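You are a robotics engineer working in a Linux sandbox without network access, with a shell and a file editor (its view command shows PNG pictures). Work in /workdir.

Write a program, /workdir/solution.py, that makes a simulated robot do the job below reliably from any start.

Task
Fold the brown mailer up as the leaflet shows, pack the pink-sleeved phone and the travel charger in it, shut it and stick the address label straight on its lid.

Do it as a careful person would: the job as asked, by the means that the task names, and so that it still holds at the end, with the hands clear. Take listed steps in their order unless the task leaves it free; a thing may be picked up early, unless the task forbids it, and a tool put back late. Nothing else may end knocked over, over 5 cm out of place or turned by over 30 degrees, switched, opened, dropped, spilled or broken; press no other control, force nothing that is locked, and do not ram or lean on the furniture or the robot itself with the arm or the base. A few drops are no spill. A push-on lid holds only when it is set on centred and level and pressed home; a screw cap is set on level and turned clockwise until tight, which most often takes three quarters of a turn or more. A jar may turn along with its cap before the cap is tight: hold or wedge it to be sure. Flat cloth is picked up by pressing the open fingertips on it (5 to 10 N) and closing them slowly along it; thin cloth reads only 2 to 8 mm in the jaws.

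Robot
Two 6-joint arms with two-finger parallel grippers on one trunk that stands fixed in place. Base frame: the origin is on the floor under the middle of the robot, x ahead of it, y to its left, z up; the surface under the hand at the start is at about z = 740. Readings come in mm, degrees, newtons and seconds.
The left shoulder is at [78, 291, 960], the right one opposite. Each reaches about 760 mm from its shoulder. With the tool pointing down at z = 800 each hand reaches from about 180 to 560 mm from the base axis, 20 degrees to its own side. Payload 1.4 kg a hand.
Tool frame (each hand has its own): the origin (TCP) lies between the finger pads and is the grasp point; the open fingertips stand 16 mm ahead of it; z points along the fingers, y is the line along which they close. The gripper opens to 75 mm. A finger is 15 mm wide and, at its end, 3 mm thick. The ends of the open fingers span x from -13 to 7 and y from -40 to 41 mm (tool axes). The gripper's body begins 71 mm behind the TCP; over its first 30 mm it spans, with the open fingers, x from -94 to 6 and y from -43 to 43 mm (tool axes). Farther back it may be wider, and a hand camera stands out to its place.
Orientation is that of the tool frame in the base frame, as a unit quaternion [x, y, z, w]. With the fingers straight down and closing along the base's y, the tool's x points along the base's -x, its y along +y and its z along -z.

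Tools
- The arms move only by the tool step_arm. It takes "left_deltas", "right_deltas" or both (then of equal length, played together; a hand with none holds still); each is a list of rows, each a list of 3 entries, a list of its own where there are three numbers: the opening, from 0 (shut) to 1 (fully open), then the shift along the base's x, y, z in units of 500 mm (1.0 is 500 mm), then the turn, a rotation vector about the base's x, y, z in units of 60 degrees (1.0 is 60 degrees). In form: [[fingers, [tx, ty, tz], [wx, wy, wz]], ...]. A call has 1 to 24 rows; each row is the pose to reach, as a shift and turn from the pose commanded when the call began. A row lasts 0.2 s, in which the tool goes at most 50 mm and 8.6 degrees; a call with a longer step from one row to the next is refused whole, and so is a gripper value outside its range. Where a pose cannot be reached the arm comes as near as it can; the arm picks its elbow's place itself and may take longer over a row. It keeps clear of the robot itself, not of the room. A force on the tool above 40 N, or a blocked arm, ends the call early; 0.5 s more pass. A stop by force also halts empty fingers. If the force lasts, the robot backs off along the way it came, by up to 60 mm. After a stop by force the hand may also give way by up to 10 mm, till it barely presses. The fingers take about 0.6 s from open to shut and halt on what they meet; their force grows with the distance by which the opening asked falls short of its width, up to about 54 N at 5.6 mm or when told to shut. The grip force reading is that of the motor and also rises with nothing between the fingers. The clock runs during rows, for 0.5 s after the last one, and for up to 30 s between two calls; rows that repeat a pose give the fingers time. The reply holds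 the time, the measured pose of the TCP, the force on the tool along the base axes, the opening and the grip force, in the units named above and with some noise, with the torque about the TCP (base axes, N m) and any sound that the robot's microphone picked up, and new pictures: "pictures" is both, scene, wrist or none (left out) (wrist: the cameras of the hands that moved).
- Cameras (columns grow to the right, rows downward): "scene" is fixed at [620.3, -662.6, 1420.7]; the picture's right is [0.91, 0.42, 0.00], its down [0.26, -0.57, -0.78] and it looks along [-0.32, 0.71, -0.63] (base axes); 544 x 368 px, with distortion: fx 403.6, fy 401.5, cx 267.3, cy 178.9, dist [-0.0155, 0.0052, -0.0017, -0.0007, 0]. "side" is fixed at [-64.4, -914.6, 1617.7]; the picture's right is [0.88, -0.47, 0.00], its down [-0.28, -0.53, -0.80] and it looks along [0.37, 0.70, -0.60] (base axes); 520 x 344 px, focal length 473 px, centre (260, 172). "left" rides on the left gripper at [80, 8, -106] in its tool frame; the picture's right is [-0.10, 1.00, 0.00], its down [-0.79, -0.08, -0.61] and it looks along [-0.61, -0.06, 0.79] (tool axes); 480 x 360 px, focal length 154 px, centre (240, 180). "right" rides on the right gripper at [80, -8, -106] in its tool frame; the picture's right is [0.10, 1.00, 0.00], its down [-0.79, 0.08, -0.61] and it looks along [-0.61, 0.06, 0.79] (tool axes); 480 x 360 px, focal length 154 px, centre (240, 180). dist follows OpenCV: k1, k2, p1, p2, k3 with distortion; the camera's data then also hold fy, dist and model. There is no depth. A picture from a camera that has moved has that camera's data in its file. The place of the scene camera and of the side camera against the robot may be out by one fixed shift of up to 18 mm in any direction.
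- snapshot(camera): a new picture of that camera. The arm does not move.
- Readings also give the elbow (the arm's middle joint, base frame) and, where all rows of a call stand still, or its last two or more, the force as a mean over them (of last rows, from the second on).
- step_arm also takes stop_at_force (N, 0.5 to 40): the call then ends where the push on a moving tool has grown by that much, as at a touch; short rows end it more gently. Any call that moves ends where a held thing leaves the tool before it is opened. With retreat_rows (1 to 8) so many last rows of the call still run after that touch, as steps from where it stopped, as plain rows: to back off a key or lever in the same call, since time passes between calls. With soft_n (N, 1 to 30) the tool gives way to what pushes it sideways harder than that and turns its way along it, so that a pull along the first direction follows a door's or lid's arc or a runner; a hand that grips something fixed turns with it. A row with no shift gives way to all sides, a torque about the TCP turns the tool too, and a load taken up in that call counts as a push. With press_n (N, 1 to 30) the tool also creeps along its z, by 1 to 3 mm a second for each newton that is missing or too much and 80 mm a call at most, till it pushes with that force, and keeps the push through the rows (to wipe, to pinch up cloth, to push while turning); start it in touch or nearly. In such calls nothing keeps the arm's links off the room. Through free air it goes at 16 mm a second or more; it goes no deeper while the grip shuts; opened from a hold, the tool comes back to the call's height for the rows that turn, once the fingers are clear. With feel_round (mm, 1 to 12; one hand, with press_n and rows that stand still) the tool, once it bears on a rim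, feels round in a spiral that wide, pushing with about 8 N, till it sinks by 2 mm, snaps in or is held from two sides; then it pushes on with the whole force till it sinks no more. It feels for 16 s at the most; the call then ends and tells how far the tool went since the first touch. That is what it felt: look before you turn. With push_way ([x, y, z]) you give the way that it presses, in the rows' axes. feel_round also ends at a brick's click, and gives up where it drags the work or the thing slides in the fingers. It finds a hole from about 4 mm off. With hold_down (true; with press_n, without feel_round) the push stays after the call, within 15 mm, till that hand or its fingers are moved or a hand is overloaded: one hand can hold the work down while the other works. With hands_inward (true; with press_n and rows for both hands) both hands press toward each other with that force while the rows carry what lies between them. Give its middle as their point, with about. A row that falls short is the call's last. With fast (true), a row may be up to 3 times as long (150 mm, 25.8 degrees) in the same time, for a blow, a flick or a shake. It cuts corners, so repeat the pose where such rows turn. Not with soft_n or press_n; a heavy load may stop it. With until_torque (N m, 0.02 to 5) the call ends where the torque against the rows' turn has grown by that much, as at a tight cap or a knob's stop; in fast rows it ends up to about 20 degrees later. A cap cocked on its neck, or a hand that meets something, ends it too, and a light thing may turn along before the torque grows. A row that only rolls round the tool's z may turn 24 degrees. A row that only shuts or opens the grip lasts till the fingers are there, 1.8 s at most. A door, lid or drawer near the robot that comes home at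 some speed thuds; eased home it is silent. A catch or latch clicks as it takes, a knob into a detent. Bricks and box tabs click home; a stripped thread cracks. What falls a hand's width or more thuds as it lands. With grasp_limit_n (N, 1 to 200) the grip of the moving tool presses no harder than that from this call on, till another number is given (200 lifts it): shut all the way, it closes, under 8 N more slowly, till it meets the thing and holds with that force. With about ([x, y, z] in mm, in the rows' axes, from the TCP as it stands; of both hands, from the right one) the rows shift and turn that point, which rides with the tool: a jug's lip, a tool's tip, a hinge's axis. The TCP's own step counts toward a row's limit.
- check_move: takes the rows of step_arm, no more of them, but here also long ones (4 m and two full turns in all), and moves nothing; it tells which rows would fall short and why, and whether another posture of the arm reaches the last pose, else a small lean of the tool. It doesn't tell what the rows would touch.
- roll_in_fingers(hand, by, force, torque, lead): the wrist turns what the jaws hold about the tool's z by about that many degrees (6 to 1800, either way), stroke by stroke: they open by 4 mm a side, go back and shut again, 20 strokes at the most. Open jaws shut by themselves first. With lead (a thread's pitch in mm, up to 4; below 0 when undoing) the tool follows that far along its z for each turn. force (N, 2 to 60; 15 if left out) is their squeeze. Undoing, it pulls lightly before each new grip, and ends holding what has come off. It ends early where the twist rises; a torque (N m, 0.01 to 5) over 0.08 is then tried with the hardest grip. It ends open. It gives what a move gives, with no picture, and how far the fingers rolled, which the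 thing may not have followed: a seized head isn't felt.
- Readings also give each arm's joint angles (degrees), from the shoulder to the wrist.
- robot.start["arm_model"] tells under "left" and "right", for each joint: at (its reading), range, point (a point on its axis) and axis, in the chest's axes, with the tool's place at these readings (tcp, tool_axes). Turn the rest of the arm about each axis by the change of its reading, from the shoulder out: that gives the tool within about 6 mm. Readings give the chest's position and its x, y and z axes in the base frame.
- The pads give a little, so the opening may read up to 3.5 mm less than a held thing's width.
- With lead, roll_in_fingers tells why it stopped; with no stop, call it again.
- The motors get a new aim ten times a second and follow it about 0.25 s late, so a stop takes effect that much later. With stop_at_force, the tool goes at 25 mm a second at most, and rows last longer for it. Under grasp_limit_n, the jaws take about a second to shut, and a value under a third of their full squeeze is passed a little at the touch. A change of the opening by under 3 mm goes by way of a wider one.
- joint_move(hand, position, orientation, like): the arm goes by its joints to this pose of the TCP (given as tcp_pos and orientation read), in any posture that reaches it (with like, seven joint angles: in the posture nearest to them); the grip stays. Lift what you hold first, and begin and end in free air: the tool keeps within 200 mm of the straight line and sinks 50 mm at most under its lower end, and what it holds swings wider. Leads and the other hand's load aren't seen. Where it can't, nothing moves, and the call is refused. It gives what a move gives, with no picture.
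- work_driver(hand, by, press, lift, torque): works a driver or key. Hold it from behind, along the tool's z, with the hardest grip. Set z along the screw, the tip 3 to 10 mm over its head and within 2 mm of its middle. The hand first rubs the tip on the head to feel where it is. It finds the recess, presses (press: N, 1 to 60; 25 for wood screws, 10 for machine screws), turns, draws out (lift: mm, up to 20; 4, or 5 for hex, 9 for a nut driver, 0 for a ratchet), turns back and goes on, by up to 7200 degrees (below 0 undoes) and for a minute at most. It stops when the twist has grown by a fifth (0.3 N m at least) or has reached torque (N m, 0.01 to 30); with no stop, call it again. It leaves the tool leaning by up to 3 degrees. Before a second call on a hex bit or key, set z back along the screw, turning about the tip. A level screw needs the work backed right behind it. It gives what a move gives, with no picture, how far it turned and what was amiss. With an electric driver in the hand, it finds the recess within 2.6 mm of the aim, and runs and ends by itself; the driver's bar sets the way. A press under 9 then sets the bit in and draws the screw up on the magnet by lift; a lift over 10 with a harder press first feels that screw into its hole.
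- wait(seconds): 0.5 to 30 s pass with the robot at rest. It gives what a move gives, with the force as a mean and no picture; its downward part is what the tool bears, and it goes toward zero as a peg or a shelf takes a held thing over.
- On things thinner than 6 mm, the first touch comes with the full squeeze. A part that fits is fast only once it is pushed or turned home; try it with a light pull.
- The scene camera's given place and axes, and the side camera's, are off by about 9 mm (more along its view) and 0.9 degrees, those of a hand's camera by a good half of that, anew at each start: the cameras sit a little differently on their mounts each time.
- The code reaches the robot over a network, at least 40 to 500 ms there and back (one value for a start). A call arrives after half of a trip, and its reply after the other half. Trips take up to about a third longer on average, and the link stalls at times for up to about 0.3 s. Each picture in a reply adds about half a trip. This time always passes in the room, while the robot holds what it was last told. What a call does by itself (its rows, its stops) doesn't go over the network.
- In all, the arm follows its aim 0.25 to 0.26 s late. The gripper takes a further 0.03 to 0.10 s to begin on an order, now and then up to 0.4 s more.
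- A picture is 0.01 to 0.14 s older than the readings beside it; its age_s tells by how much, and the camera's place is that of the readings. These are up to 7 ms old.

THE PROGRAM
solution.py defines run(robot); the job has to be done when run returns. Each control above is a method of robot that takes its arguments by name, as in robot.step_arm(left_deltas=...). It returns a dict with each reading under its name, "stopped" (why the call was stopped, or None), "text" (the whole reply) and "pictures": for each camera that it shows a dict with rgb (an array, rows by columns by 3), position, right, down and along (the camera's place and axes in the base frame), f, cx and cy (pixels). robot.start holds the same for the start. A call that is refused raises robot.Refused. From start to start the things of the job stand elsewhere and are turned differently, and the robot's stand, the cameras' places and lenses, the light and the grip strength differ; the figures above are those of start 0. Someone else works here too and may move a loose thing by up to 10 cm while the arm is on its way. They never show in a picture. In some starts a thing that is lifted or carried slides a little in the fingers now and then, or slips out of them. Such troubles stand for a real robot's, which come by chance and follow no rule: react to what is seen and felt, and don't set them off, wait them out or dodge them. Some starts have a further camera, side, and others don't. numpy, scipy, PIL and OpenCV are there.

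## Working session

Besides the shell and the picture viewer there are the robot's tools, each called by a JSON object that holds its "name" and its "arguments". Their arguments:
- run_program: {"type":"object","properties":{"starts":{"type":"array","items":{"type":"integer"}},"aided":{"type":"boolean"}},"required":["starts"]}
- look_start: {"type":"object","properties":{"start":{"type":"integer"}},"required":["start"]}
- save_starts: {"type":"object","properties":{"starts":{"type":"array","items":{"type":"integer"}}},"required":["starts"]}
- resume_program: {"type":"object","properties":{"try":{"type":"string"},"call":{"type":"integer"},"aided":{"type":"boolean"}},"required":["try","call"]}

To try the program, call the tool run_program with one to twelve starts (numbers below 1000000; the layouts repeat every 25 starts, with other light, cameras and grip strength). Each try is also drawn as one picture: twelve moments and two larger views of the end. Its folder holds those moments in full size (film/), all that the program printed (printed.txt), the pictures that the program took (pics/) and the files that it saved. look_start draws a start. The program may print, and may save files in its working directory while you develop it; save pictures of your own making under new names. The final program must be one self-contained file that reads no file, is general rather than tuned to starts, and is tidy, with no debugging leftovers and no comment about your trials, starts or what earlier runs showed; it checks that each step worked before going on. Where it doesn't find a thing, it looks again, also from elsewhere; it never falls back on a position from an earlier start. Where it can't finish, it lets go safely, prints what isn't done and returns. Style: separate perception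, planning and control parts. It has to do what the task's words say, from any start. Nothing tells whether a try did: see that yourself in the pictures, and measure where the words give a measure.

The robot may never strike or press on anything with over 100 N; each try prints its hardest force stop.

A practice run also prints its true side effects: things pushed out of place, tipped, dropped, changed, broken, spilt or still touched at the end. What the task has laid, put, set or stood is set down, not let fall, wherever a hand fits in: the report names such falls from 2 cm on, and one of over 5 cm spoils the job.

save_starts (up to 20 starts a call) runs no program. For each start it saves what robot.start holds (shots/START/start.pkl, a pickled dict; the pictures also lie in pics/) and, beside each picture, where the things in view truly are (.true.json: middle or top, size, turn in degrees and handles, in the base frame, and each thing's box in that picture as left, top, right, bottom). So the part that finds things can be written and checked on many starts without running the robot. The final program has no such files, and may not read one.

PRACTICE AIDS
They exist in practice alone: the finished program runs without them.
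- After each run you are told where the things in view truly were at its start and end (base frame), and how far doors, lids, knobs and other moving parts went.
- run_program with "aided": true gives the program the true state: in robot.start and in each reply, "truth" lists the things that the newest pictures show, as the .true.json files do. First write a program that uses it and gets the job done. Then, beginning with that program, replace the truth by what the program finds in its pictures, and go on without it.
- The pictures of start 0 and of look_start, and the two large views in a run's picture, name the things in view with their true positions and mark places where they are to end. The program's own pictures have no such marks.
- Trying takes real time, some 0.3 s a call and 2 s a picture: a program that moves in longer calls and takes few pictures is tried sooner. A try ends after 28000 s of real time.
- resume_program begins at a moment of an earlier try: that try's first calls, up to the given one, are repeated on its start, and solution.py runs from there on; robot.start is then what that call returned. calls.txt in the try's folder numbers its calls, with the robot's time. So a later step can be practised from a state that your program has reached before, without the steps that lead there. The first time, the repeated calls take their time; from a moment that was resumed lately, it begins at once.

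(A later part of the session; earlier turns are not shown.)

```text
truly, at the end (base frame, mm): brown mailer middle [413.0, 24.0, 741.0], turned -62.0 degrees; brown mailer inside top [416.0, 26.0, 743.0], turned -62.0 degrees; travel charger middle [410.0, 23.0, 769.0], turned 118.0 degrees; address label middle [426.0, 4.0, 799.0], turned -62.0 degrees; brown mailer left wall top middle [368.0, 108.0, 800.0], turned to 84.4 degrees (shut 90.0, open 0.0); label feeder middle [425.0, -293.0, 777.0], turned -65.0 degrees; brown mailer left back ear middle [395.0, 123.0, 769.0], turned to 89.5 degrees (shut 90.0, open 0.0); brown mailer left outer wall middle [366.0, 111.0, 771.0], turned to 89.5 degrees (shut 90.0, open 0.0); brown mailer left inner wall middle [370.0, 105.0, 772.0], turned to 94.8 degrees (shut 90.0, open 0.0); brown mailer left lid wing middle [372.0, 100.0, 776.0], turned to 91.7 degrees (shut 90.0, open 0.0); brown mailer right front ear middle [429.0, -75.0, 770.0], turned to 89.5 degrees (shut 90.0, open 0.0); brown mailer right wall top middle [457.0, -60.0, 800.0], turned to 85.9 degrees (shut 90.0, open 0.0); brown mailer left front ear middle [340.0, 93.0, 770.0], turned to 89.5 degrees (shut 90.0, open 0.0); brown mailer right outer wall middle [459.0, -63.0, 771.0], turned to 89.5 degrees (shut 90.0, open 0.0); brown mailer right lid wing middle [453.0, -52.0, 776.0], turned to 91.6 degrees (shut 90.0, open 0.0); brown mailer right inner wall middle [455.0, -57.0, 771.0], turned to 93.4 degrees (shut 90.0, open 0.0)
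truly, parts that move: brown mailer left front ear turns from 90 (shut) to 0 (open) degrees: -0 at the start, -64.6 to 172 on the way, 89.5 at the end; brown mailer front wall turns from 90 (shut) to 0 (open) degrees: 0 at the start, 0 to 157.4 on the way, 89 at the end; brown mailer left back ear turns from 90 (shut) to 0 (open) degrees: 0 at the start, -35.8 to 172 on the way, 89.5 at the end; brown mailer left inner wall turns from 90 (shut) to 0 (open) degrees: 0 at the start, 0 to 111.1 on the way, 94.8 at the end; brown mailer left wall top turns from 90 (shut) to 0 (open) degrees: 0 at the start, 0 to 98.9 on the way, 84.4 at the end; brown mailer left lid wing turns from 90 (shut) to 0 (open) degrees: 0 at the start, 0 to 172 on the way, 91.7 at the end; brown mailer left outer wall turns from 90 (shut) to 0 (open) degrees: -0 at the start, -0.2 to 90.5 on the way, 89.5 at the end; brown mailer right front ear turns from 90 (shut) to 0 (open) degrees: -0 at the start, -64.6 to 172 on the way, 89.5 at the end
calls 497 real 1750

start 41: the program ran to its end; ended at 1372 s after 578 calls; force stops 0; side effects: none; picture: runs/089_start41/film.png
truly, at the start (base frame, mm): brown mailer middle [521.0, 8.0, 741.0], turned 134.0 degrees; pink-sleeved phone middle [376.0, 262.0, 748.0], turned 159.0 degrees; brown mailer inside top [518.0, 5.0, 743.0], turned 134.0 degrees; travel charger middle [549.0, 286.0, 749.0], turned -119.0 degrees; address label middle [341.0, -324.0, 815.0], turned -98.0 degrees; brown mailer right inner wall middle [387.0, 145.0, 741.0], turned to 0.0 degrees (shut 90.0, open 0.0); brown mailer tuck flap middle [342.0, -166.0, 741.0], turned to -0.0 degrees (shut 90.0, open 0.0); brown mailer right lid wing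 middle [323.0, -33.0, 741.0], turned to 0.0 degrees (shut 90.0, open 0.0); brown mailer lid middle [399.0, -110.0, 741.0], turned to -0.0 degrees (shut 90.0, open 0.0); brown mailer right wall top middle [409.0, 123.0, 741.0], turned to 0.0 degrees (shut 90.0, open 0.0); brown mailer right outer wall middle [431.0, 99.0, 741.0], turned to -0.0 degrees (shut 90.0, open 0.0); brown mailer right front ear middle [497.0, 153.0, 741.0], turned to -0.0 degrees (shut 90.0, open 0.0); brown mailer right back ear middle [377.0, 35.0, 741.0], turned to 0.0 degrees (shut 90.0, open 0.0); brown mailer back wall middle [459.0, -52.0, 741.0], turned to -0.0 degrees (shut 90.0, open 0.0); brown mailer left lid wing middle [475.0, -188.0, 741.0], turned to 0.0 degrees (shut 90.0, open 0.0); label feeder middle [384.0, -330.0, 777.0], turned -98.0 degrees
truly, at the end (base frame, mm): brown mailer middle [394.0, 17.0, 741.0], turned -88.0 degrees; travel charger middle [390.0, 25.0, 769.0], turned 92.0 degrees; address label middle [397.0, -1.0, 799.0], turned -88.0 degrees; brown mailer left wall top middle [391.0, 113.0, 800.0], turned to 85.0 degrees (shut 90.0, open 0.0); brown mailer right wall top middle [398.0, -78.0, 800.0], turned to 84.8 degrees (shut 90.0, open 0.0); brown mailer left outer wall middle [391.0, 116.0, 771.0], turned to 89.5 degrees (shut 90.0, open 0.0); brown mailer left front ear middle [359.0, 111.0, 770.0], turned to 89.5 degrees (shut 90.0, open 0.0); brown mailer right front ear middle [366.0, -79.0, 770.0], turned to 89.5 degrees (shut 90.0, open 0.0); brown mailer left inner wall middle [391.0, 109.0, 772.0], turned to 94.3 degrees (shut 90.0, open 0.0); brown mailer left lid wing middle [392.0, 103.0, 776.0], turned to 92.8 degrees (shut 90.0, open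 0.0); brown mailer right outer wall middle [398.0, -81.0, 771.0], turned to 89.5 degrees (shut 90.0, open 0.0); brown mailer right inner wall middle [398.0, -74.0, 772.0], turned to 94.5 degrees (shut 90.0, open 0.0); brown mailer right lid wing middle [398.0, -69.0, 776.0], turned to 92.0 degrees (shut 90.0, open 0.0); brown mailer left back ear middle [422.0, 114.0, 769.0], turned to 89.5 degrees (shut 90.0, open 0.0); label feeder middle [383.0, -330.0, 777.0], turned -98.0 degrees; brown mailer lid middle [395.0, 17.0, 797.0], turned to 91.1 degrees (shut 90.0, open 0.0)
truly, parts that move: brown mailer right inner wall turns from 90 (shut) to 0 (open) degrees: 0 at the start, 0 to 111 on the way, 94.5 at the end; brown mailer tuck flap turns from 90 (shut) to 0 (open) degrees: -0 at the start, -1 to 112.3 on the way, 88.5 at the end; brown mailer right lid wing turns from 90 (shut) to 0 (open) degrees: 0 at the start, -9.4 to 172 on the way, 92 at the end; brown mailer lid turns from 90 (shut) to 0 (open) degrees: -0 at the start, -2.9 to 91.2 on the way, 91.1 at the end; brown mailer right wall top turns from 90 (shut) to 0 (open) degrees: 0 at the start, -0.2 to 98.5 on the way, 84.8 at the end; brown mailer right outer wall turns from 90 (shut) to 0 (open) degrees: -0 at the start, -2.9 to 90.5 on the way, 89.5 at the end; brown mailer right front ear turns from 90 (shut) to 0 (open) degrees: -0 at the start, -68.7 to 172 on the way, 89.5 at the end; brown mailer right back ear turns from 90 (shut) to 0 (open) degrees: 0 at the start, -41 to 172 on the way, 89.5 at the end
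calls 578 real 1863

start 46: the program ran to its end; ended at 1227 s after 511 calls; force stops 0; side effects: none; picture: runs/089_start46/film.png
truly, at the start (base frame, mm): brown mailer middle [411.0, -96.0, 741.0], turned -129.0 degrees; pink-sleeved phone middle [305.0, 146.0, 748.0], turned -111.0 degrees; brown mailer inside top [414.0, -98.0, 743.0], turned -129.0 degrees; travel charger middle [304.0, 313.0, 749.0], turned -79.0 degrees; address label middle [329.0, -454.0, 815.0], turned -59.0 degrees; brown mailer left front ear middle [420.0, 51.0, 741.0], turned to -0.0 degrees (shut 90.0, open 0.0); brown mailer right outer wall middle [331.0, -195.0, 741.0], turned to -0.0 degrees (shut 90.0, open 0.0); brown mailer right front ear middle [270.0, -137.0, 741.0], turned to -0.0 degrees (shut 90.0, open 0.0); brown mailer right wall top middle [311.0, -220.0, 741.0], turned to 0.0 degrees (shut 90.0, open 0.0); brown mailer right inner wall middle [291.0, -245.0, 741.0], turned to 0.0 degrees (shut 90.0, open 0.0); brown mailer front wall middle [344.0, -42.0, 741.0], turned to 0.0 degrees (shut 90.0, open 0.0); brown mailer right back ear middle [402.0, -242.0, 741.0], turned to 0.0 degrees (shut 90.0, open 0.0); brown mailer left outer wall middle [490.0, 4.0, 741.0], turned to -0.0 degrees (shut 90.0, open 0.0); brown mailer left wall top middle [511.0, 29.0, 741.0], turned to 0.0 degrees (shut 90.0, open 0.0); brown mailer left inner wall middle [531.0, 54.0, 741.0], turned to 0.0 degrees (shut 90.0, open 0.0); brown mailer back wall middle [478.0, -149.0, 741.0], turned to -0.0 degrees (shut 90.0, open 0.0)
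truly, at the end (base frame, mm): brown mailer middle [415.0, 26.0, 741.0], turned -63.0 degrees; pink-sleeved phone middle [410.0, 26.0, 751.0], turned -63.0 degrees; brown mailer inside top [419.0, 28.0, 743.0], turned -63.0 degrees; travel charger middle [412.0, 27.0, 769.0], turned -62.0 degrees; address label middle [425.0, 3.0, 799.0], turned -64.0 degrees; brown mailer left wall top middle [372.0, 111.0, 800.0], turned to 84.4 degrees (shut 90.0, open 0.0); brown mailer left back ear middle [400.0, 125.0, 769.0], turned to 89.5 degrees (shut 90.0, open 0.0); brown mailer left outer wall middle [371.0, 114.0, 771.0], turned to 89.5 degrees (shut 90.0, open 0.0); brown mailer left inner wall middle [374.0, 108.0, 772.0], turned to 94.9 degrees (shut 90.0, open 0.0); brown mailer left lid wing middle [376.0, 103.0, 776.0], turned to 91.7 degrees (shut 90.0, open 0.0); brown mailer right front ear middle [430.0, -73.0, 770.0], turned to 89.5 degrees (shut 90.0, open 0.0); brown mailer right wall top middle [459.0, -58.0, 800.0], turned to 86.0 degrees (shut 90.0, open 0.0); brown mailer left front ear middle [344.0, 96.0, 770.0], turned to 89.5 degrees (shut 90.0, open 0.0); brown mailer right outer wall middle [460.0, -61.0, 771.0], turned to 89.5 degrees (shut 90.0, open 0.0); brown mailer right lid wing middle [455.0, -50.0, 776.0], turned to 91.7 degrees (shut 90.0, open 0.0); brown mailer right inner wall middle [457.0, -55.0, 771.0], turned to 93.3 degrees (shut 90.0, open 0.0)
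truly, parts that move: brown mailer left front ear turns from 90 (shut) to 0 (open) degrees: -0 at the start, -53.4 to 172 on the way, 89.5 at the end; brown mailer right outer wall turns from 90 (shut) to 0 (open) degrees: -0 at the start, -3.3 to 90.4 on the way, 89.5 at the end; brown mailer right front ear turns from 90 (shut) to 0 (open) degrees: -0 at the start, -53.5 to 172 on the way, 89.5 at the end; brown mailer right wall top turns from 90 (shut) to 0 (open) degrees: 0 at the start, 0 to 98.4 on the way, 86 at the end; brown mailer right inner wall turns from 90 (shut) to 0 (open) degrees: 0 at the start, 0 to 111.2 on the way, 93.3 at the end; brown mailer front wall turns from 90 (shut) to 0 (open) degrees: 0 at the start, 0 to 153.6 on the way, 89 at the end; brown mailer right back ear turns from 90 (shut) to 0 (open) degrees: 0 at the start, -32 to 172 on the way, 89.5 at the end; brown mailer left outer wall turns from 90 (shut) to 0 (open) degrees: -0 at the start, -0.2 to 90.4 on the way, 89.5 at the end
calls 511 real 1713

start 48: the program ran to its end; ended at 1314 s after 521 calls; force stops 0; side effects: none; picture: runs/089_start48/film.png
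truly, at the start (base frame, mm): brown mailer middle [364.0, 64.0, 741.0], turned -110.0 degrees; pink-sleeved phone middle [339.0, 480.0, 748.0], turned 176.0 degrees; brown mailer inside top [368.0, 62.0, 743.0], turned -110.0 degrees; travel charger middle [277.0, 317.0, 749.0], turned -107.0 degrees; address label middle [348.0, -296.0, 815.0], turned -84.0 degrees; label feeder middle [390.0, -292.0, 777.0], turned -84.0 degrees; brown mailer left front ear middle [325.0, 205.0, 741.0], turned to -0.0 degrees (shut 90.0, open 0.0); pink polishing cloth middle [540.0, -344.0, 758.0]; brown mailer left wall top middle [418.0, 214.0, 741.0], turned to 0.0 degrees (shut 90.0, open 0.0); brown mailer left inner wall middle [429.0, 244.0, 741.0], turned to 0.0 degrees (shut 90.0, open 0.0); brown mailer left outer wall middle [407.0, 184.0, 741.0], turned to -0.0 degrees (shut 90.0, open 0.0); brown mailer front wall middle [284.0, 92.0, 741.0], turned to 0.0 degrees (shut 90.0, open 0.0); brown mailer right inner wall middle [300.0, -117.0, 741.0], turned to 0.0 degrees (shut 90.0, open 0.0); brown mailer left back ear middle [484.0, 148.0, 741.0], turned to 0.0 degrees (shut 90.0, open 0.0); brown mailer right wall top middle [311.0, -87.0, 741.0], turned to 0.0 degrees (shut 90.0, open 0.0); brown mailer right back ear middle [404.0, -77.0, 741.0], turned to 0.0 degrees (shut 90.0, open 0.0)
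truly, at the end (base frame, mm): brown mailer middle [405.0, 21.0, 741.0], turned -88.0 degrees; pink-sleeved phone middle [403.0, 24.0, 751.0], turned 92.0 degrees; brown mailer inside top [409.0, 22.0, 743.0], turned -88.0 degrees; travel charger middle [404.0, 23.0, 769.0], turned -87.0 degrees; address label middle [407.0, 3.0, 799.0], turned -88.0 degrees; brown mailer left wall top middle [402.0, 117.0, 800.0], turned to 85.1 degrees (shut 90.0, open 0.0); brown mailer right wall top middle [408.0, -74.0, 800.0], turned to 84.8 degrees (shut 90.0, open 0.0); label feeder middle [390.0, -292.0, 777.0], turned -84.0 degrees; brown mailer left outer wall middle [402.0, 120.0, 771.0], turned to 89.5 degrees (shut 90.0, open 0.0); brown mailer right front ear middle [376.0, -75.0, 770.0], turned to 89.5 degrees (shut 90.0, open 0.0); brown mailer left front ear middle [370.0, 115.0, 770.0], turned to 89.5 degrees (shut 90.0, open 0.0); brown mailer right outer wall middle [408.0, -77.0, 771.0], turned to 89.5 degrees (shut 90.0, open 0.0); brown mailer left inner wall middle [402.0, 113.0, 772.0], turned to 94.1 degrees (shut 90.0, open 0.0); brown mailer left lid wing middle [402.0, 108.0, 776.0], turned to 91.7 degrees (shut 90.0, open 0.0); brown mailer right inner wall middle [408.0, -70.0, 772.0], turned to 94.5 degrees (shut 90.0, open 0.0); brown mailer right lid wing middle [408.0, -64.0, 776.0], turned to 93.0 degrees (shut 90.0, open 0.0)
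truly, parts that move: brown mailer left front ear turns from 90 (shut) to 0 (open) degrees: -0 at the start, -68.2 to 171.8 on the way, 89.5 at the end; brown mailer left wall top turns from 90 (shut) to 0 (open) degrees: 0 at the start, 0 to 99.2 on the way, 85.1 at the end; brown mailer left inner wall turns from 90 (shut) to 0 (open) degrees: 0 at the start, 0 to 108.2 on the way, 94.1 at the end; brown mailer left outer wall turns from 90 (shut) to 0 (open) degrees: -0 at the start, -0.2 to 90.5 on the way, 89.5 at the end; brown mailer front wall turns from 90 (shut) to 0 (open) degrees: 0 at the start, 0 to 158.3 on the way, 88.6 at the end; brown mailer right inner wall turns from 90 (shut) to 0 (open) degrees: 0 at the start, 0 to 110.6 on the way, 94.5 at the end; brown mailer left back ear turns from 90 (shut) to 0 (open) degrees: 0 at the start, -39.9 to 172 on the way, 89.5 at the end; brown mailer right wall top turns from 90 (shut) to 0 (open) degrees: 0 at the start, 0 to 98.8 on the way, 84.8 at the end
calls 521 real 1828
```

```bash
cd /workdir && awk '/== pack/{p=1} p' runs/089_start36/log.txt | cut -c1-220 | head -50
```

```text
== pack the phone and the charger t=1265
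pinch l[-43.8 -60. 46.2] e[1.2 -1.9 -1.4] F[-0.4 0. 1.1] g3 | 397,169,742 -90 t0 
carried l[-45.5 -56.9 46.9] e[-0.5 1.2 -0.7] F[0.1 -0.1 0.2] g3 | 399,21,742 -65 t0 
FIT#406 [399.8 23.1 -65.3] in409 sh0.88 fo0.63 d[ 0.8 2.1 -0.3] lwt=90(85) liw=90(94) rfe=83(90) rwt=90(86)
   again phone [-6.3  0.1 -0.5] 21 0.95 0.26
   found phone [379.2 563.2 -91.6] 80 1.58
   again phone [-0.  -0.8 -0.1] 76 0.95 0.95
grip l[-497.7 205.7 3.3] e[0.9 -0.9 -2.7] F[-0.1 0. 1.2] g56 | 399,21,741 -65 t0 
   tight route -1 20
low l[0.7 -1.6 19.6] e[0.7 -0.6 0.6] F[-0.4 0.1 0.3] g56 | 342,-93,744 -52 t10 bw=91 lid=3
set l[-0.5 -3.1 4. ] e[-0.5 -2.1 -5. ] F[-0.3 0.1 -0.1] g56 | 337,-97,742 -53 t6 
  #427 step_arm heard: thud
   again phone [-3.   0.6  0.5] 80 1.0 1.0
FIT#433 [394.7 25.2 -65.1] in6 sh0.60 fo0.01 d[107.7 219.2 62.9] lwt=90(85) liw=90(94) rfe=83(90) rwt=90(86)
   found mailer left [838.4 -72.   64.4] 66
FIT#451 [839.1 -72.3 65. ] in29 sh0.83 fo0.05 d[552.1 121.7 193. ] bw=87(91) lwt=90(85) liw=90(94) rfe=83(90) rwt=90(86)
could not pack the phone and the charger: the mailer is nowhere to be seen
FIT#488 [835. -72. 68.1] in93 sh0.87 fo0.16 d[548. 122. 196.1] lwt=90(85) liw=90(94) rfe=83(90) rwt=90(86)
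trying again: the right hand cannot reach [902. -50. 833.]
FIT#502 [834.3 -70.6 69.5] in69 sh0.86 fo0.12 d[547.3 123.4 197.5] lwt=90(85) liw=90(94) rfe=83(90) rwt=90(86)
could not pack the phone and the charger: the mailer is nowhere to be seen
FIT#539 [837.8 -70.3 69.9] in92 sh0.85 fo0.16 d[550.8 123.7 197.9] lwt=90(85) liw=90(94) rfe=83(90) rwt=90(86)
Traceback run:2446 experiment:2454 steps:2434 AssertionError()
calls 539 real 1721
```

View /workdir/runs/089_start36/film.png

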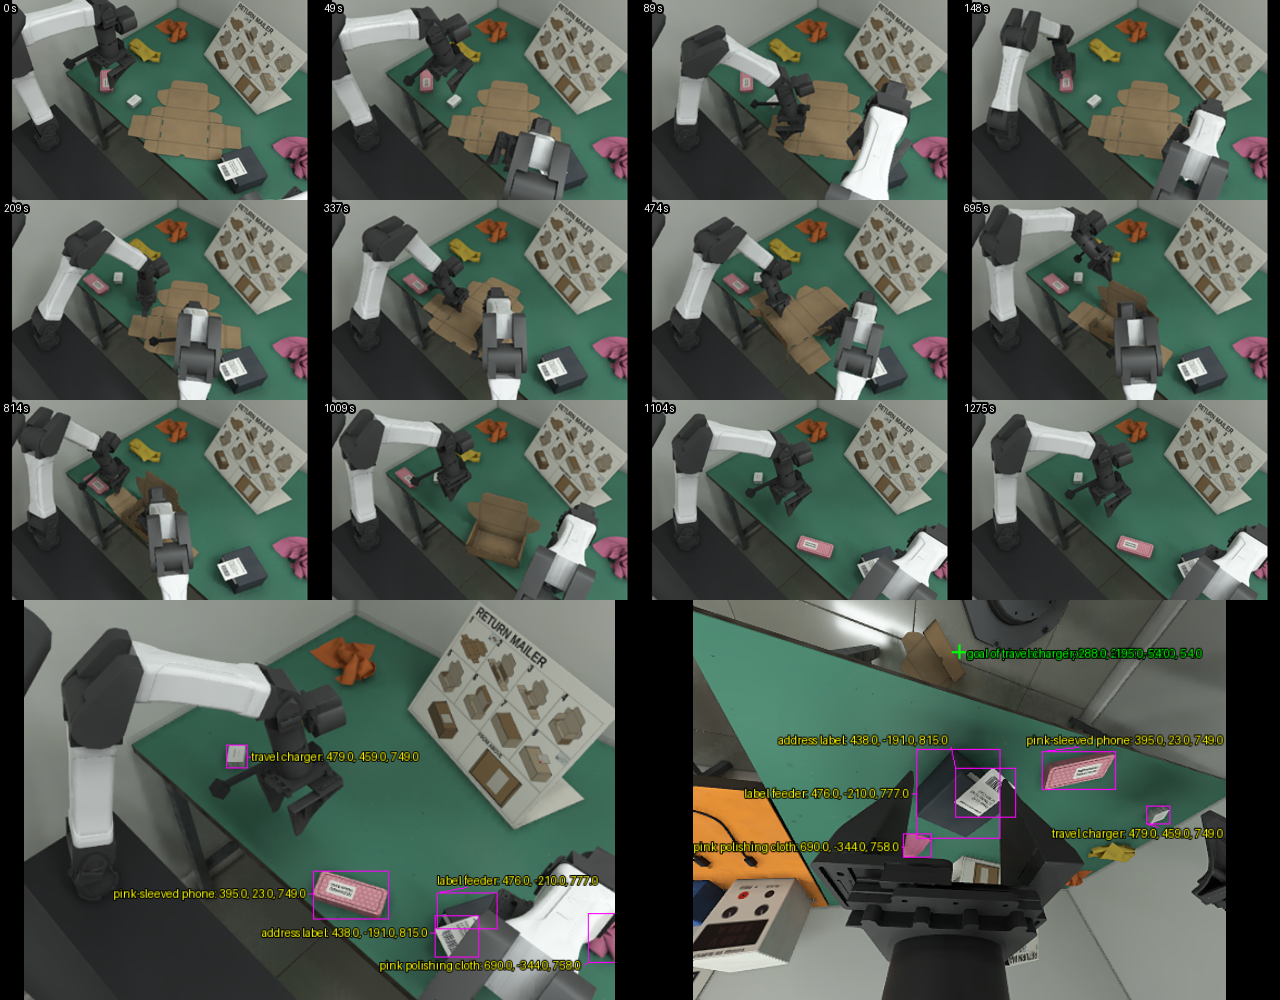

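```bash
cd /workdir && cat src/45_route.py && sed -n 60,221p src/40_plan.py && cat tb.py && grep -c "tight route" runs/089_start*/log.txt runs/082_start*/log.txt | tr '\n' ' ' && grep -h "tight route" runs/089_start*/log.txt runs/082_start*/log.txt | sort | uniq -c | sort -k5 -n | tail -30
```

```text
FINGER_BALLS = np.array([(-2, 5, 5), (-8, 20, 10), (-10, 40, 13), (-32, 43, 13),       # x, height above the tip, radius
                         (-8, 66, 16), (-34, 66, 16), (-60, 66, 16), (-86, 68, 16)], float)
WRIST_BALLS = np.array([(x, y, -102, 25) for x in (-80, -48, -16) for y in (-22, 22)]
                       + [(-48.5, 0, -140, 34), (-48.5, 0, -184, 34), (40, 0, -135, 12), (83, 0, -135, 18)])
MARGIN = 18.0


def balls(arm, q, gap):
    """Centres and radii of balls that cover the gripper, its camera, the wrist and the forearm."""
    read, joints, _ = arm.chain(q)
    tip = arm.tip(q)
    joints = apply(tip @ inv(read @ TIP), joints)
    x, height, radius = FINGER_BALLS.T
    local = np.vstack([np.c_[x, s * (gap / 2 + 0.6 * radius), -height, radius] for s in (-1, 1)] + [WRIST_BALLS])
    hub = apply(tip, (-48.5, 0, -184))
    links = [hub + d * unit(joints[4] - hub) for d in (45, 72)] + list(np.linspace(joints[3], joints[2], 6)[:4])
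    return np.vstack([apply(tip, local[:, :3]), links]), np.r_[local[:, 3], [34] * len(links)]


class Slab:
    """An obstacle: a convex outline in the x-y plane of a frame, with a thickness."""

    def __init__(self, frame, outline, thickness):
        self.into, self.half = inv(frame), thickness / 2
        self.corners = cv2.convexHull(np.array(outline, np.float32)[:, :2].copy())[:, 0].astype(float)
        self.edges = np.roll(self.corners, -1, axis=0) - self.corners

    def distance(self, points):
        local = apply(self.into, points)
        rays = local[:, None, :2] - self.corners
        share = np.clip(np.sum(rays * self.edges, -1) / np.sum(self.edges ** 2, -1), 0, 1)
        across = np.linalg.norm(rays - share[..., None] * self.edges, axis=-1).min(1)
        inside = (self.edges[:, 0] * rays[..., 1] >= self.edges[:, 1] * rays[..., 0]).all(1)
        above = np.abs(local[:, 2]) - self.half
        return np.where(inside, np.maximum(above, -across), np.hypot(across, np.maximum(above, 0)))


def block(pose, length, width, height):
    """A box that stands on the plane of this pose."""
    return Slab(pose @ shift(0, 0, height / 2), rectangle(length, width), height)


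ROBOT_STAND = block(shift(0, 0, 0), 2 * STAND_FRONT, 1000, 850)


class Router:
    """Finds one hand a way through free air, as straight pieces in the space of its joints."""

    DETOURS = [(0, 0, 0), (0, 0, 45), (0, -45, 20), (60, 0, 20), (50, -60, 40), (0, -100, 40), (110, -70, 30), (60, -140, 50)]

    def __init__(self, hand, other, slabs, gap, axes):
        self.offsets = np.array(self.DETOURS) @ axes.T
        self.hand, self.arm, self.slabs, self.gap = hand, hand.arm, slabs, gap
        self.other = balls(other.arm, other.q, other.gap)

    def clearance(self, q):
        centres, radii = balls(self.arm, q, self.gap)
        gaps = [slab.distance(centres) for slab in self.slabs] + [centres[:, 2] - TABLE_Z - 20]
        gaps.append((np.linalg.norm(centres[:, None] - self.other[0], axis=-1) - self.other[1]).min(1) - 10)
        return float(np.min(np.array(gaps) - radii))

    def samples(self, a, b):
        way = difference(self.arm.tip(b), self.arm.tip(a))
        return np.linspace(a, b, int(max(np.linalg.norm(way[:3]) / 18, np.abs(b - a).max() / 5)) + 2)

    def detours(self, q):
        """Joint angles that put the hand a little above, before or beside where it is at q."""
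        found = [self.arm.solve(shift(*offset) @ self.arm.tip(q), q) for offset in self.offsets]
        return [q for q, miss in found if miss < 15]

    def route(self, goal):
        """Poses that lead to the goal, keeping MARGIN clear or no less than at either end."""
        start = self.hand.plan
        end, miss = self.arm.reach(goal, start)
        if miss > 3:
            raise Trouble(f"the {self.hand.name} hand cannot reach {np.round(goal[:3, 3])}")
        ends = [(q, self.clearance(q)) for q in (start, end)]
        known = {}

        def lack(a, b):
            key = (a.tobytes(), b.tobytes())
            if key not in known:
                known[key] = max(min([MARGIN] + [room - 2 + 0.8 * np.abs(q - at).max() for at, room in ends])
                                 - self.clearance(q) for q in self.samples(a, b))
            return known[key]

        ways = [(start, a, b, end) for a in self.detours(start) for b in self.detours(end)]
        ways.sort(key=lambda way: np.linalg.norm(np.diff(way, axis=0)[:, :5], axis=1).sum())
        best, least = ways[0], np.inf
        for way in ways:
            worst = max(lack(*way[:2]), lack(*way[2:]))
            worst = max(worst, lack(*way[1:3])) if worst < least else worst
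            if worst < least:
                best, least = way, worst
            if least <= 0:
                break
        self.lack = least #dev
        poses = []
        for a, b in zip(best, best[1:]):
            if np.abs(b - a).max() > 0.5:
                poses += [self.arm.tip(q) for q in self.samples(a, b)[::-2][::-1] if np.abs(q - a).max() > 0.1]
        return poses[:-1] + [goal]
        """The spot's frame: y points away from the panel's crease, z the way that it folds."""
        return Mailer((0, 0, 0), {**self.folds, self.crease: angle}).frames(np.eye(4))[self.panel] @ self.spot

    def point(self, angle, out=0.0, behind=0.0):
        return apply(self.frame(angle), (0, out, -behind))

    def behind(self, angle, turns, depth, clear=0.0):
        """Where the shut fingertips are when they reach `depth` past this spot of an edge and bear on the panel."""
        frame, axis = self.frame(angle), -stance(1, 0, 0, 0, *turns)[:3, 2]
        normal = frame[:3, 2]
        axis = unit(axis - min(0, axis @ normal) * normal)
        return frame[:3, 3] - depth * axis - (FINGER + clear) * unit(normal - (normal @ axis) * axis)

    def force(self, angle, inward, onward):
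        return self.frame(angle)[:3, :3] @ (0, -inward, onward)


def rest_angle(fold):
    """Where a crease springs back to after it was folded this far."""
    return max(0.0, 0.56 * (fold - 8))


def sweep(start, end, step=10.0):
    return np.linspace(start, end, int(np.ceil(abs(end - start) / step)) + 1)


SIDE_CREASES = ("outer", "top", "inner")


def side_folds(total):
    """The three creases of a side wall once its inner panel has turned by `total` in all."""
    return np.clip(total - np.array([0, 90, 180]), 0, 90)


def inner_spot(x, y, folds):
    """A spot on the right inner wall, with the side's three creases folded this far."""
    return Swing(("inner", 1), x, y, ("outer", 1), {(name, 1): fold for name, fold in zip(SIDE_CREASES, folds)})


def span_to_wall(tip, outer, roll):
    """The opening at which the outer finger meets the right outer wall while the inner one has its tip here."""
    face = np.outer(np.linspace(0, WALL, 30), (cosd(outer), sind(outer))) + (HALF_U + 2, CARD / 2) - tip[::2]
    across, along = (face @ [[cosd(roll), sind(roll)], [-sind(roll), cosd(roll)]]).T
    return across[along >= min(0, along[-1])].max()


TUCK_SPOT = 36.0            # how far from its crease the fingertip bears on the tuck flap
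LID_MOMENT, TUCK_MOMENT = 200.0, 185.0      # N mm at which these creases give way


def tuck_force(lid, tuck, lid_share, tuck_share):
    """Force along and onto the tuck flap that bends the lid's crease and its own by these shares of their strength."""
    onto = tuck_share * TUCK_MOMENT / TUCK_SPOT
    along = (lid_share * LID_MOMENT - onto * (TUCK_SPOT + LID * cosd(tuck))) / (LID * sind(tuck))
    return np.array([0, np.clip(along, -0.6 * onto, 0.6 * onto), onto])


BLANK_MIDDLE = np.array([0.0, 53.0, 0.0])       # the flat blank turns in the least room about this point
SEATS = np.array([(152, -63, 1, -1), (152, 63, 1, 1), (105, 119, 1, 0.35), (87.5, 224, 0.8, 0.6), (0, -109, 0, -1)])
SEAT_PAIRS = [(0, 1), (0, 2), (0, 3), (1, 4), (2, 4), (3, 4)]


def seat_pose(side, place, seat, out=0.0):
    """Pose of the shut fingertips on the table in a corner of the blank, or this far out of it."""
    x, y, _ = apply(on_table(*place), (*(seat[:2] + out * unit(seat[2:])), 0))
    return on_table(x, y, FACING_ROBOT) @ stance(side, 0, 0, 0, -48, 8)


class Slide:
    """A way for the flat blank, in small stages, past all that must stay put and within both hands' reach.

    The hands lead the blank in a cage: one fingertip in each of two opposite corners of its outline.
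    The right hand stays `margin` clear of the feeder.
    """

    CAGES = [(SEATS[a] * (s, 1, s, 1), SEATS[b] * (-s, 1, -s, 1))[::order]
             for a, b in SEAT_PAIRS for s in (-1, 1) for order in (-1, 1)]

    def __init__(self, table, feeder, start, goal, margin):
        self.danger = ramp(table.room, 30, 0) ** 2
        self.within = [(np.linalg.norm(GRID - shoulder, axis=-1) < 494) & (GRID[..., 0] > max(table.edge + 15, 295))
                       for shoulder in SHOULDERS]
        corners, heel = apply(feeder, rectangle(*FEEDER_SIZE[:2])), 95 * seat_pose(1, start, SEATS[0])[:3, 0]
        self.within[1] &= ~footprint([corners + share * heel for share in (0, 0.5, 1)], margin)
        short = wrap(goal[2] - start[2])
        angles = [short] + [short - np.copysign(360, short)] * int(abs(short) > 130)
        self.places = min((self._way(start, goal, angle) for angle in angles), key=lambda way: way[0])[1]

    def _fits(self, cage, yaw):
        """Where the blank's middle may lie for the hands to reach this cage."""
        tips = [apply(rz(yaw), (*seat[:2], 0) - BLANK_MIDDLE)[:2] for seat in cage]
        left, right = (np.roll(area, -np.round(tip / CELL).astype(int), (0, 1)) for area, tip in zip(self.within, tips))
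        return left & right & (tips[0][1] - tips[1][1] > 170)

    def _way(self, start, goal, angle):
        first, last = (cells(apply(on_table(*place), BLANK_MIDDLE)) for place in (start, goal))
        aside = np.sum(((GRID - GRID[tuple(last)] + (12, 0)) / (70, 200)) ** 2, axis=-1)
        steps = np.array([(i, j) for i in range(-5, 6) for j in range(-5, 6)])
        yaws = start[2] + np.linspace(0, angle, int(max(abs(angle) / 10, np.abs(first - last).max() / 4)) + 2)
        costs = [np.full(aside.shape, 1e6)]
        costs[0][tuple(first)] = 0
        for before, yaw in zip(yaws, yaws[1:]):
            held = np.any([self._fits(cage, before) & self._fits(cage, yaw) for cage in self.CAGES], axis=0)
            risk = cv2.filter2D(self.danger, -1, stencil([o - BLANK_MIDDLE for o in FLAT_BLANK], yaw))
            costs.append(cv2.erode(costs[-1], np.ones((11, 11))) + 1 + aside + 3000 * risk
                         + 10 * cv2.blur(1.0 - held, (7, 7)))
        way = [last]
        for cost in costs[-2::-1]:
            way.append(min(way[-1] + steps, key=lambda cell: cost[tuple(cell)] + 0.004 * np.sum((cell - way[-1]) ** 2)))
        places = [(*(GRID[tuple(cell)] - apply(rz(yaw), BLANK_MIDDLE)[:2]), yaw) for cell, yaw in zip(way[::-1], yaws)]
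        return costs[-1][tuple(last)], np.array([start] + places[1:-1] + [(*goal[:2], yaws[-1])])

    def swept(self, margin):
        """The cells that the blank or a fingertip comes near."""
        tips = [seat_pose(1, place, seat * (side, 1, side, 1), 6) for place in self.places for seat in SEATS for side in (-1, 1)]
        return (footprint([outline for place in self.places for outline in Mailer(place).outlines()], margin)
                | footprint([apply(tip, rectangle(4, 4)) for tip in tips], margin + 24))

    def first_stroke(self):
        """The cage in which the blank gets farthest, and the places that it passes."""
        def stages(cage):
            fits = [self._fits(cage, p[2])[tuple(cells(apply(on_table(*p), BLANK_MIDDLE)))] for p in self.places]
            return (fits + [False]).index(False)

        cage = max(self.CAGES, key=stages)
        return cage, self.places[:stages(cage)]


def stations(table, feeder):
    """The mailer's place for each part of the work: where the hands reach it and have room."""
    line = work_line(feeder)
    x = next((x for x in (400, 392, 385) if table.room[paint(Mailer((x, line, -80)).outlines()) > 0].min() > 12), 378)
    y = max(min(line, 45), line - 53)
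    return {"front": (max(x, table.edge + 78), line, -80), "back": (min(x, 388), line, -100),
            "ears": (400 - max(0, y - 50) / 15, y, -90 + np.clip((y - 45) / 8, 0, 9)),
            "sides": (400, max(line, work_line(feeder, 322, 430)), -90), "packing": (400, 20, -65), "lid": (404, 20, -90)}


def grasps(kind, leans=((5, 0),)):
    """Fingertip poses, in a thing's own frame, that take it across its width from either end."""
    return [rz(end) @ stance(-1, 0, 0, kind.size[2] - 11, 90, pitch, roll) for pitch, roll in leans for end in (0, 180)]


LEANS = sorted(((pitch, roll) for pitch in (5, 20, 35, 50) for roll in (0, -12, 12, -24, 24)), key=lambda l: l[0] + 3 * abs(l[1]))


def parking_places(table, taken, thing):
    """Places clear of the `taken` cells where the left hand can leave a thing, the handiest first."""
    free = ((table.room > 16) & (GRID[..., 0] > table.edge + 12) & ~taken).astype(np.float32)
    span = np.linalg.norm(GRID - SHOULDERS[0], axis=-1)
    cost = (np.abs(span - 350) + 0.3 * np.abs(GRID[..., 1] - thing.place[1]) + 2 * np.maximum(90 - table.room, 0)
            + 3 * np.maximum(GRID[..., 1] + 130 - table.left, 0))
    places = []
    for yaw in range(-180, 0, 15):
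        crowded = 1 - cv2.filter2D(free, -1, stencil([rectangle(thing.kind.size[0] + 8, 84)], yaw))
        total = cost + 5000 * crowded + 1e4 * (GRID[..., 1] < 100)
        places.append((total.min() + abs(yaw + 135) / 3, (*GRID[np.unravel_index(total.argmin(), total.shape)], yaw)))
    return [place for _, place in sorted(places)]


def footprint(polygons, margin):
    return cv2.distanceTransform((paint(polygons) == 0).astype(np.uint8), cv2.DIST_L2, 5) * CELL <= margin
import pickle,sys,numpy as np
np.set_printoptions(precision=0,suppress=True)
L=pickle.load(open(f'runs/{int(sys.argv[1]):03d}_start{sys.argv[2]}/log.pkl','rb'));names=sys.argv[5:] or ['brown mailer']
for e in L:
    o=e['o']
    if int(sys.argv[3])<=e['n']<=int(sys.argv[4]) and 'left_tcp_pos' in o and e['f']!='snapshot':
        print(e['n'],e['f'][:4],e['tag'],np.array(o['left_tcp_pos']),np.array(o['left_force']),round(o['left_finger_gap']),np.array(o['right_tcp_pos']),np.array(o['right_force']),round(o['right_finger_gap']),[(np.array(t['centre']),t.get('yaw',t.get('now'))) for t in o.get('truth') or [] if t['name'] in names])
runs/089_start26/log.txt:1 runs/089_start27/log.txt:0 runs/089_start28/log.txt:1 runs/089_start29/log.txt:1 runs/089_start30/log.txt:0 runs/089_start34/log.txt:0 runs/089_start35/log.txt:0 runs/089_start36/log.txt:1 runs/089_start38/log.txt:1 runs/089_start41/log.txt:1 runs/089_start46/log.txt:0 runs/089_start48/log.txt:0 runs/082_start0/log.txt:0 runs/082_start12/log.txt:0 runs/082_start33/log.txt:0 runs/082_start39/log.txt:0 runs/082_start40/log.txt:2 runs/082_start42/log.txt:1 runs/082_start43/log.txt:0 runs/082_start44/log.txt:0 runs/082_start45/log.txt:1 runs/082_start47/log.txt:0 runs/082_start6/log.txt:0 runs/082_start7/log.txt:0       2    tight route -1 3
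      1    tight route -1 4
      1    tight route -1 5
      1    tight route -1 6
      1    tight route -1 11
      1    tight route -1 13
      1    tight route -1 16
      1    tight route -1 18
      1    tight route -1 20
```

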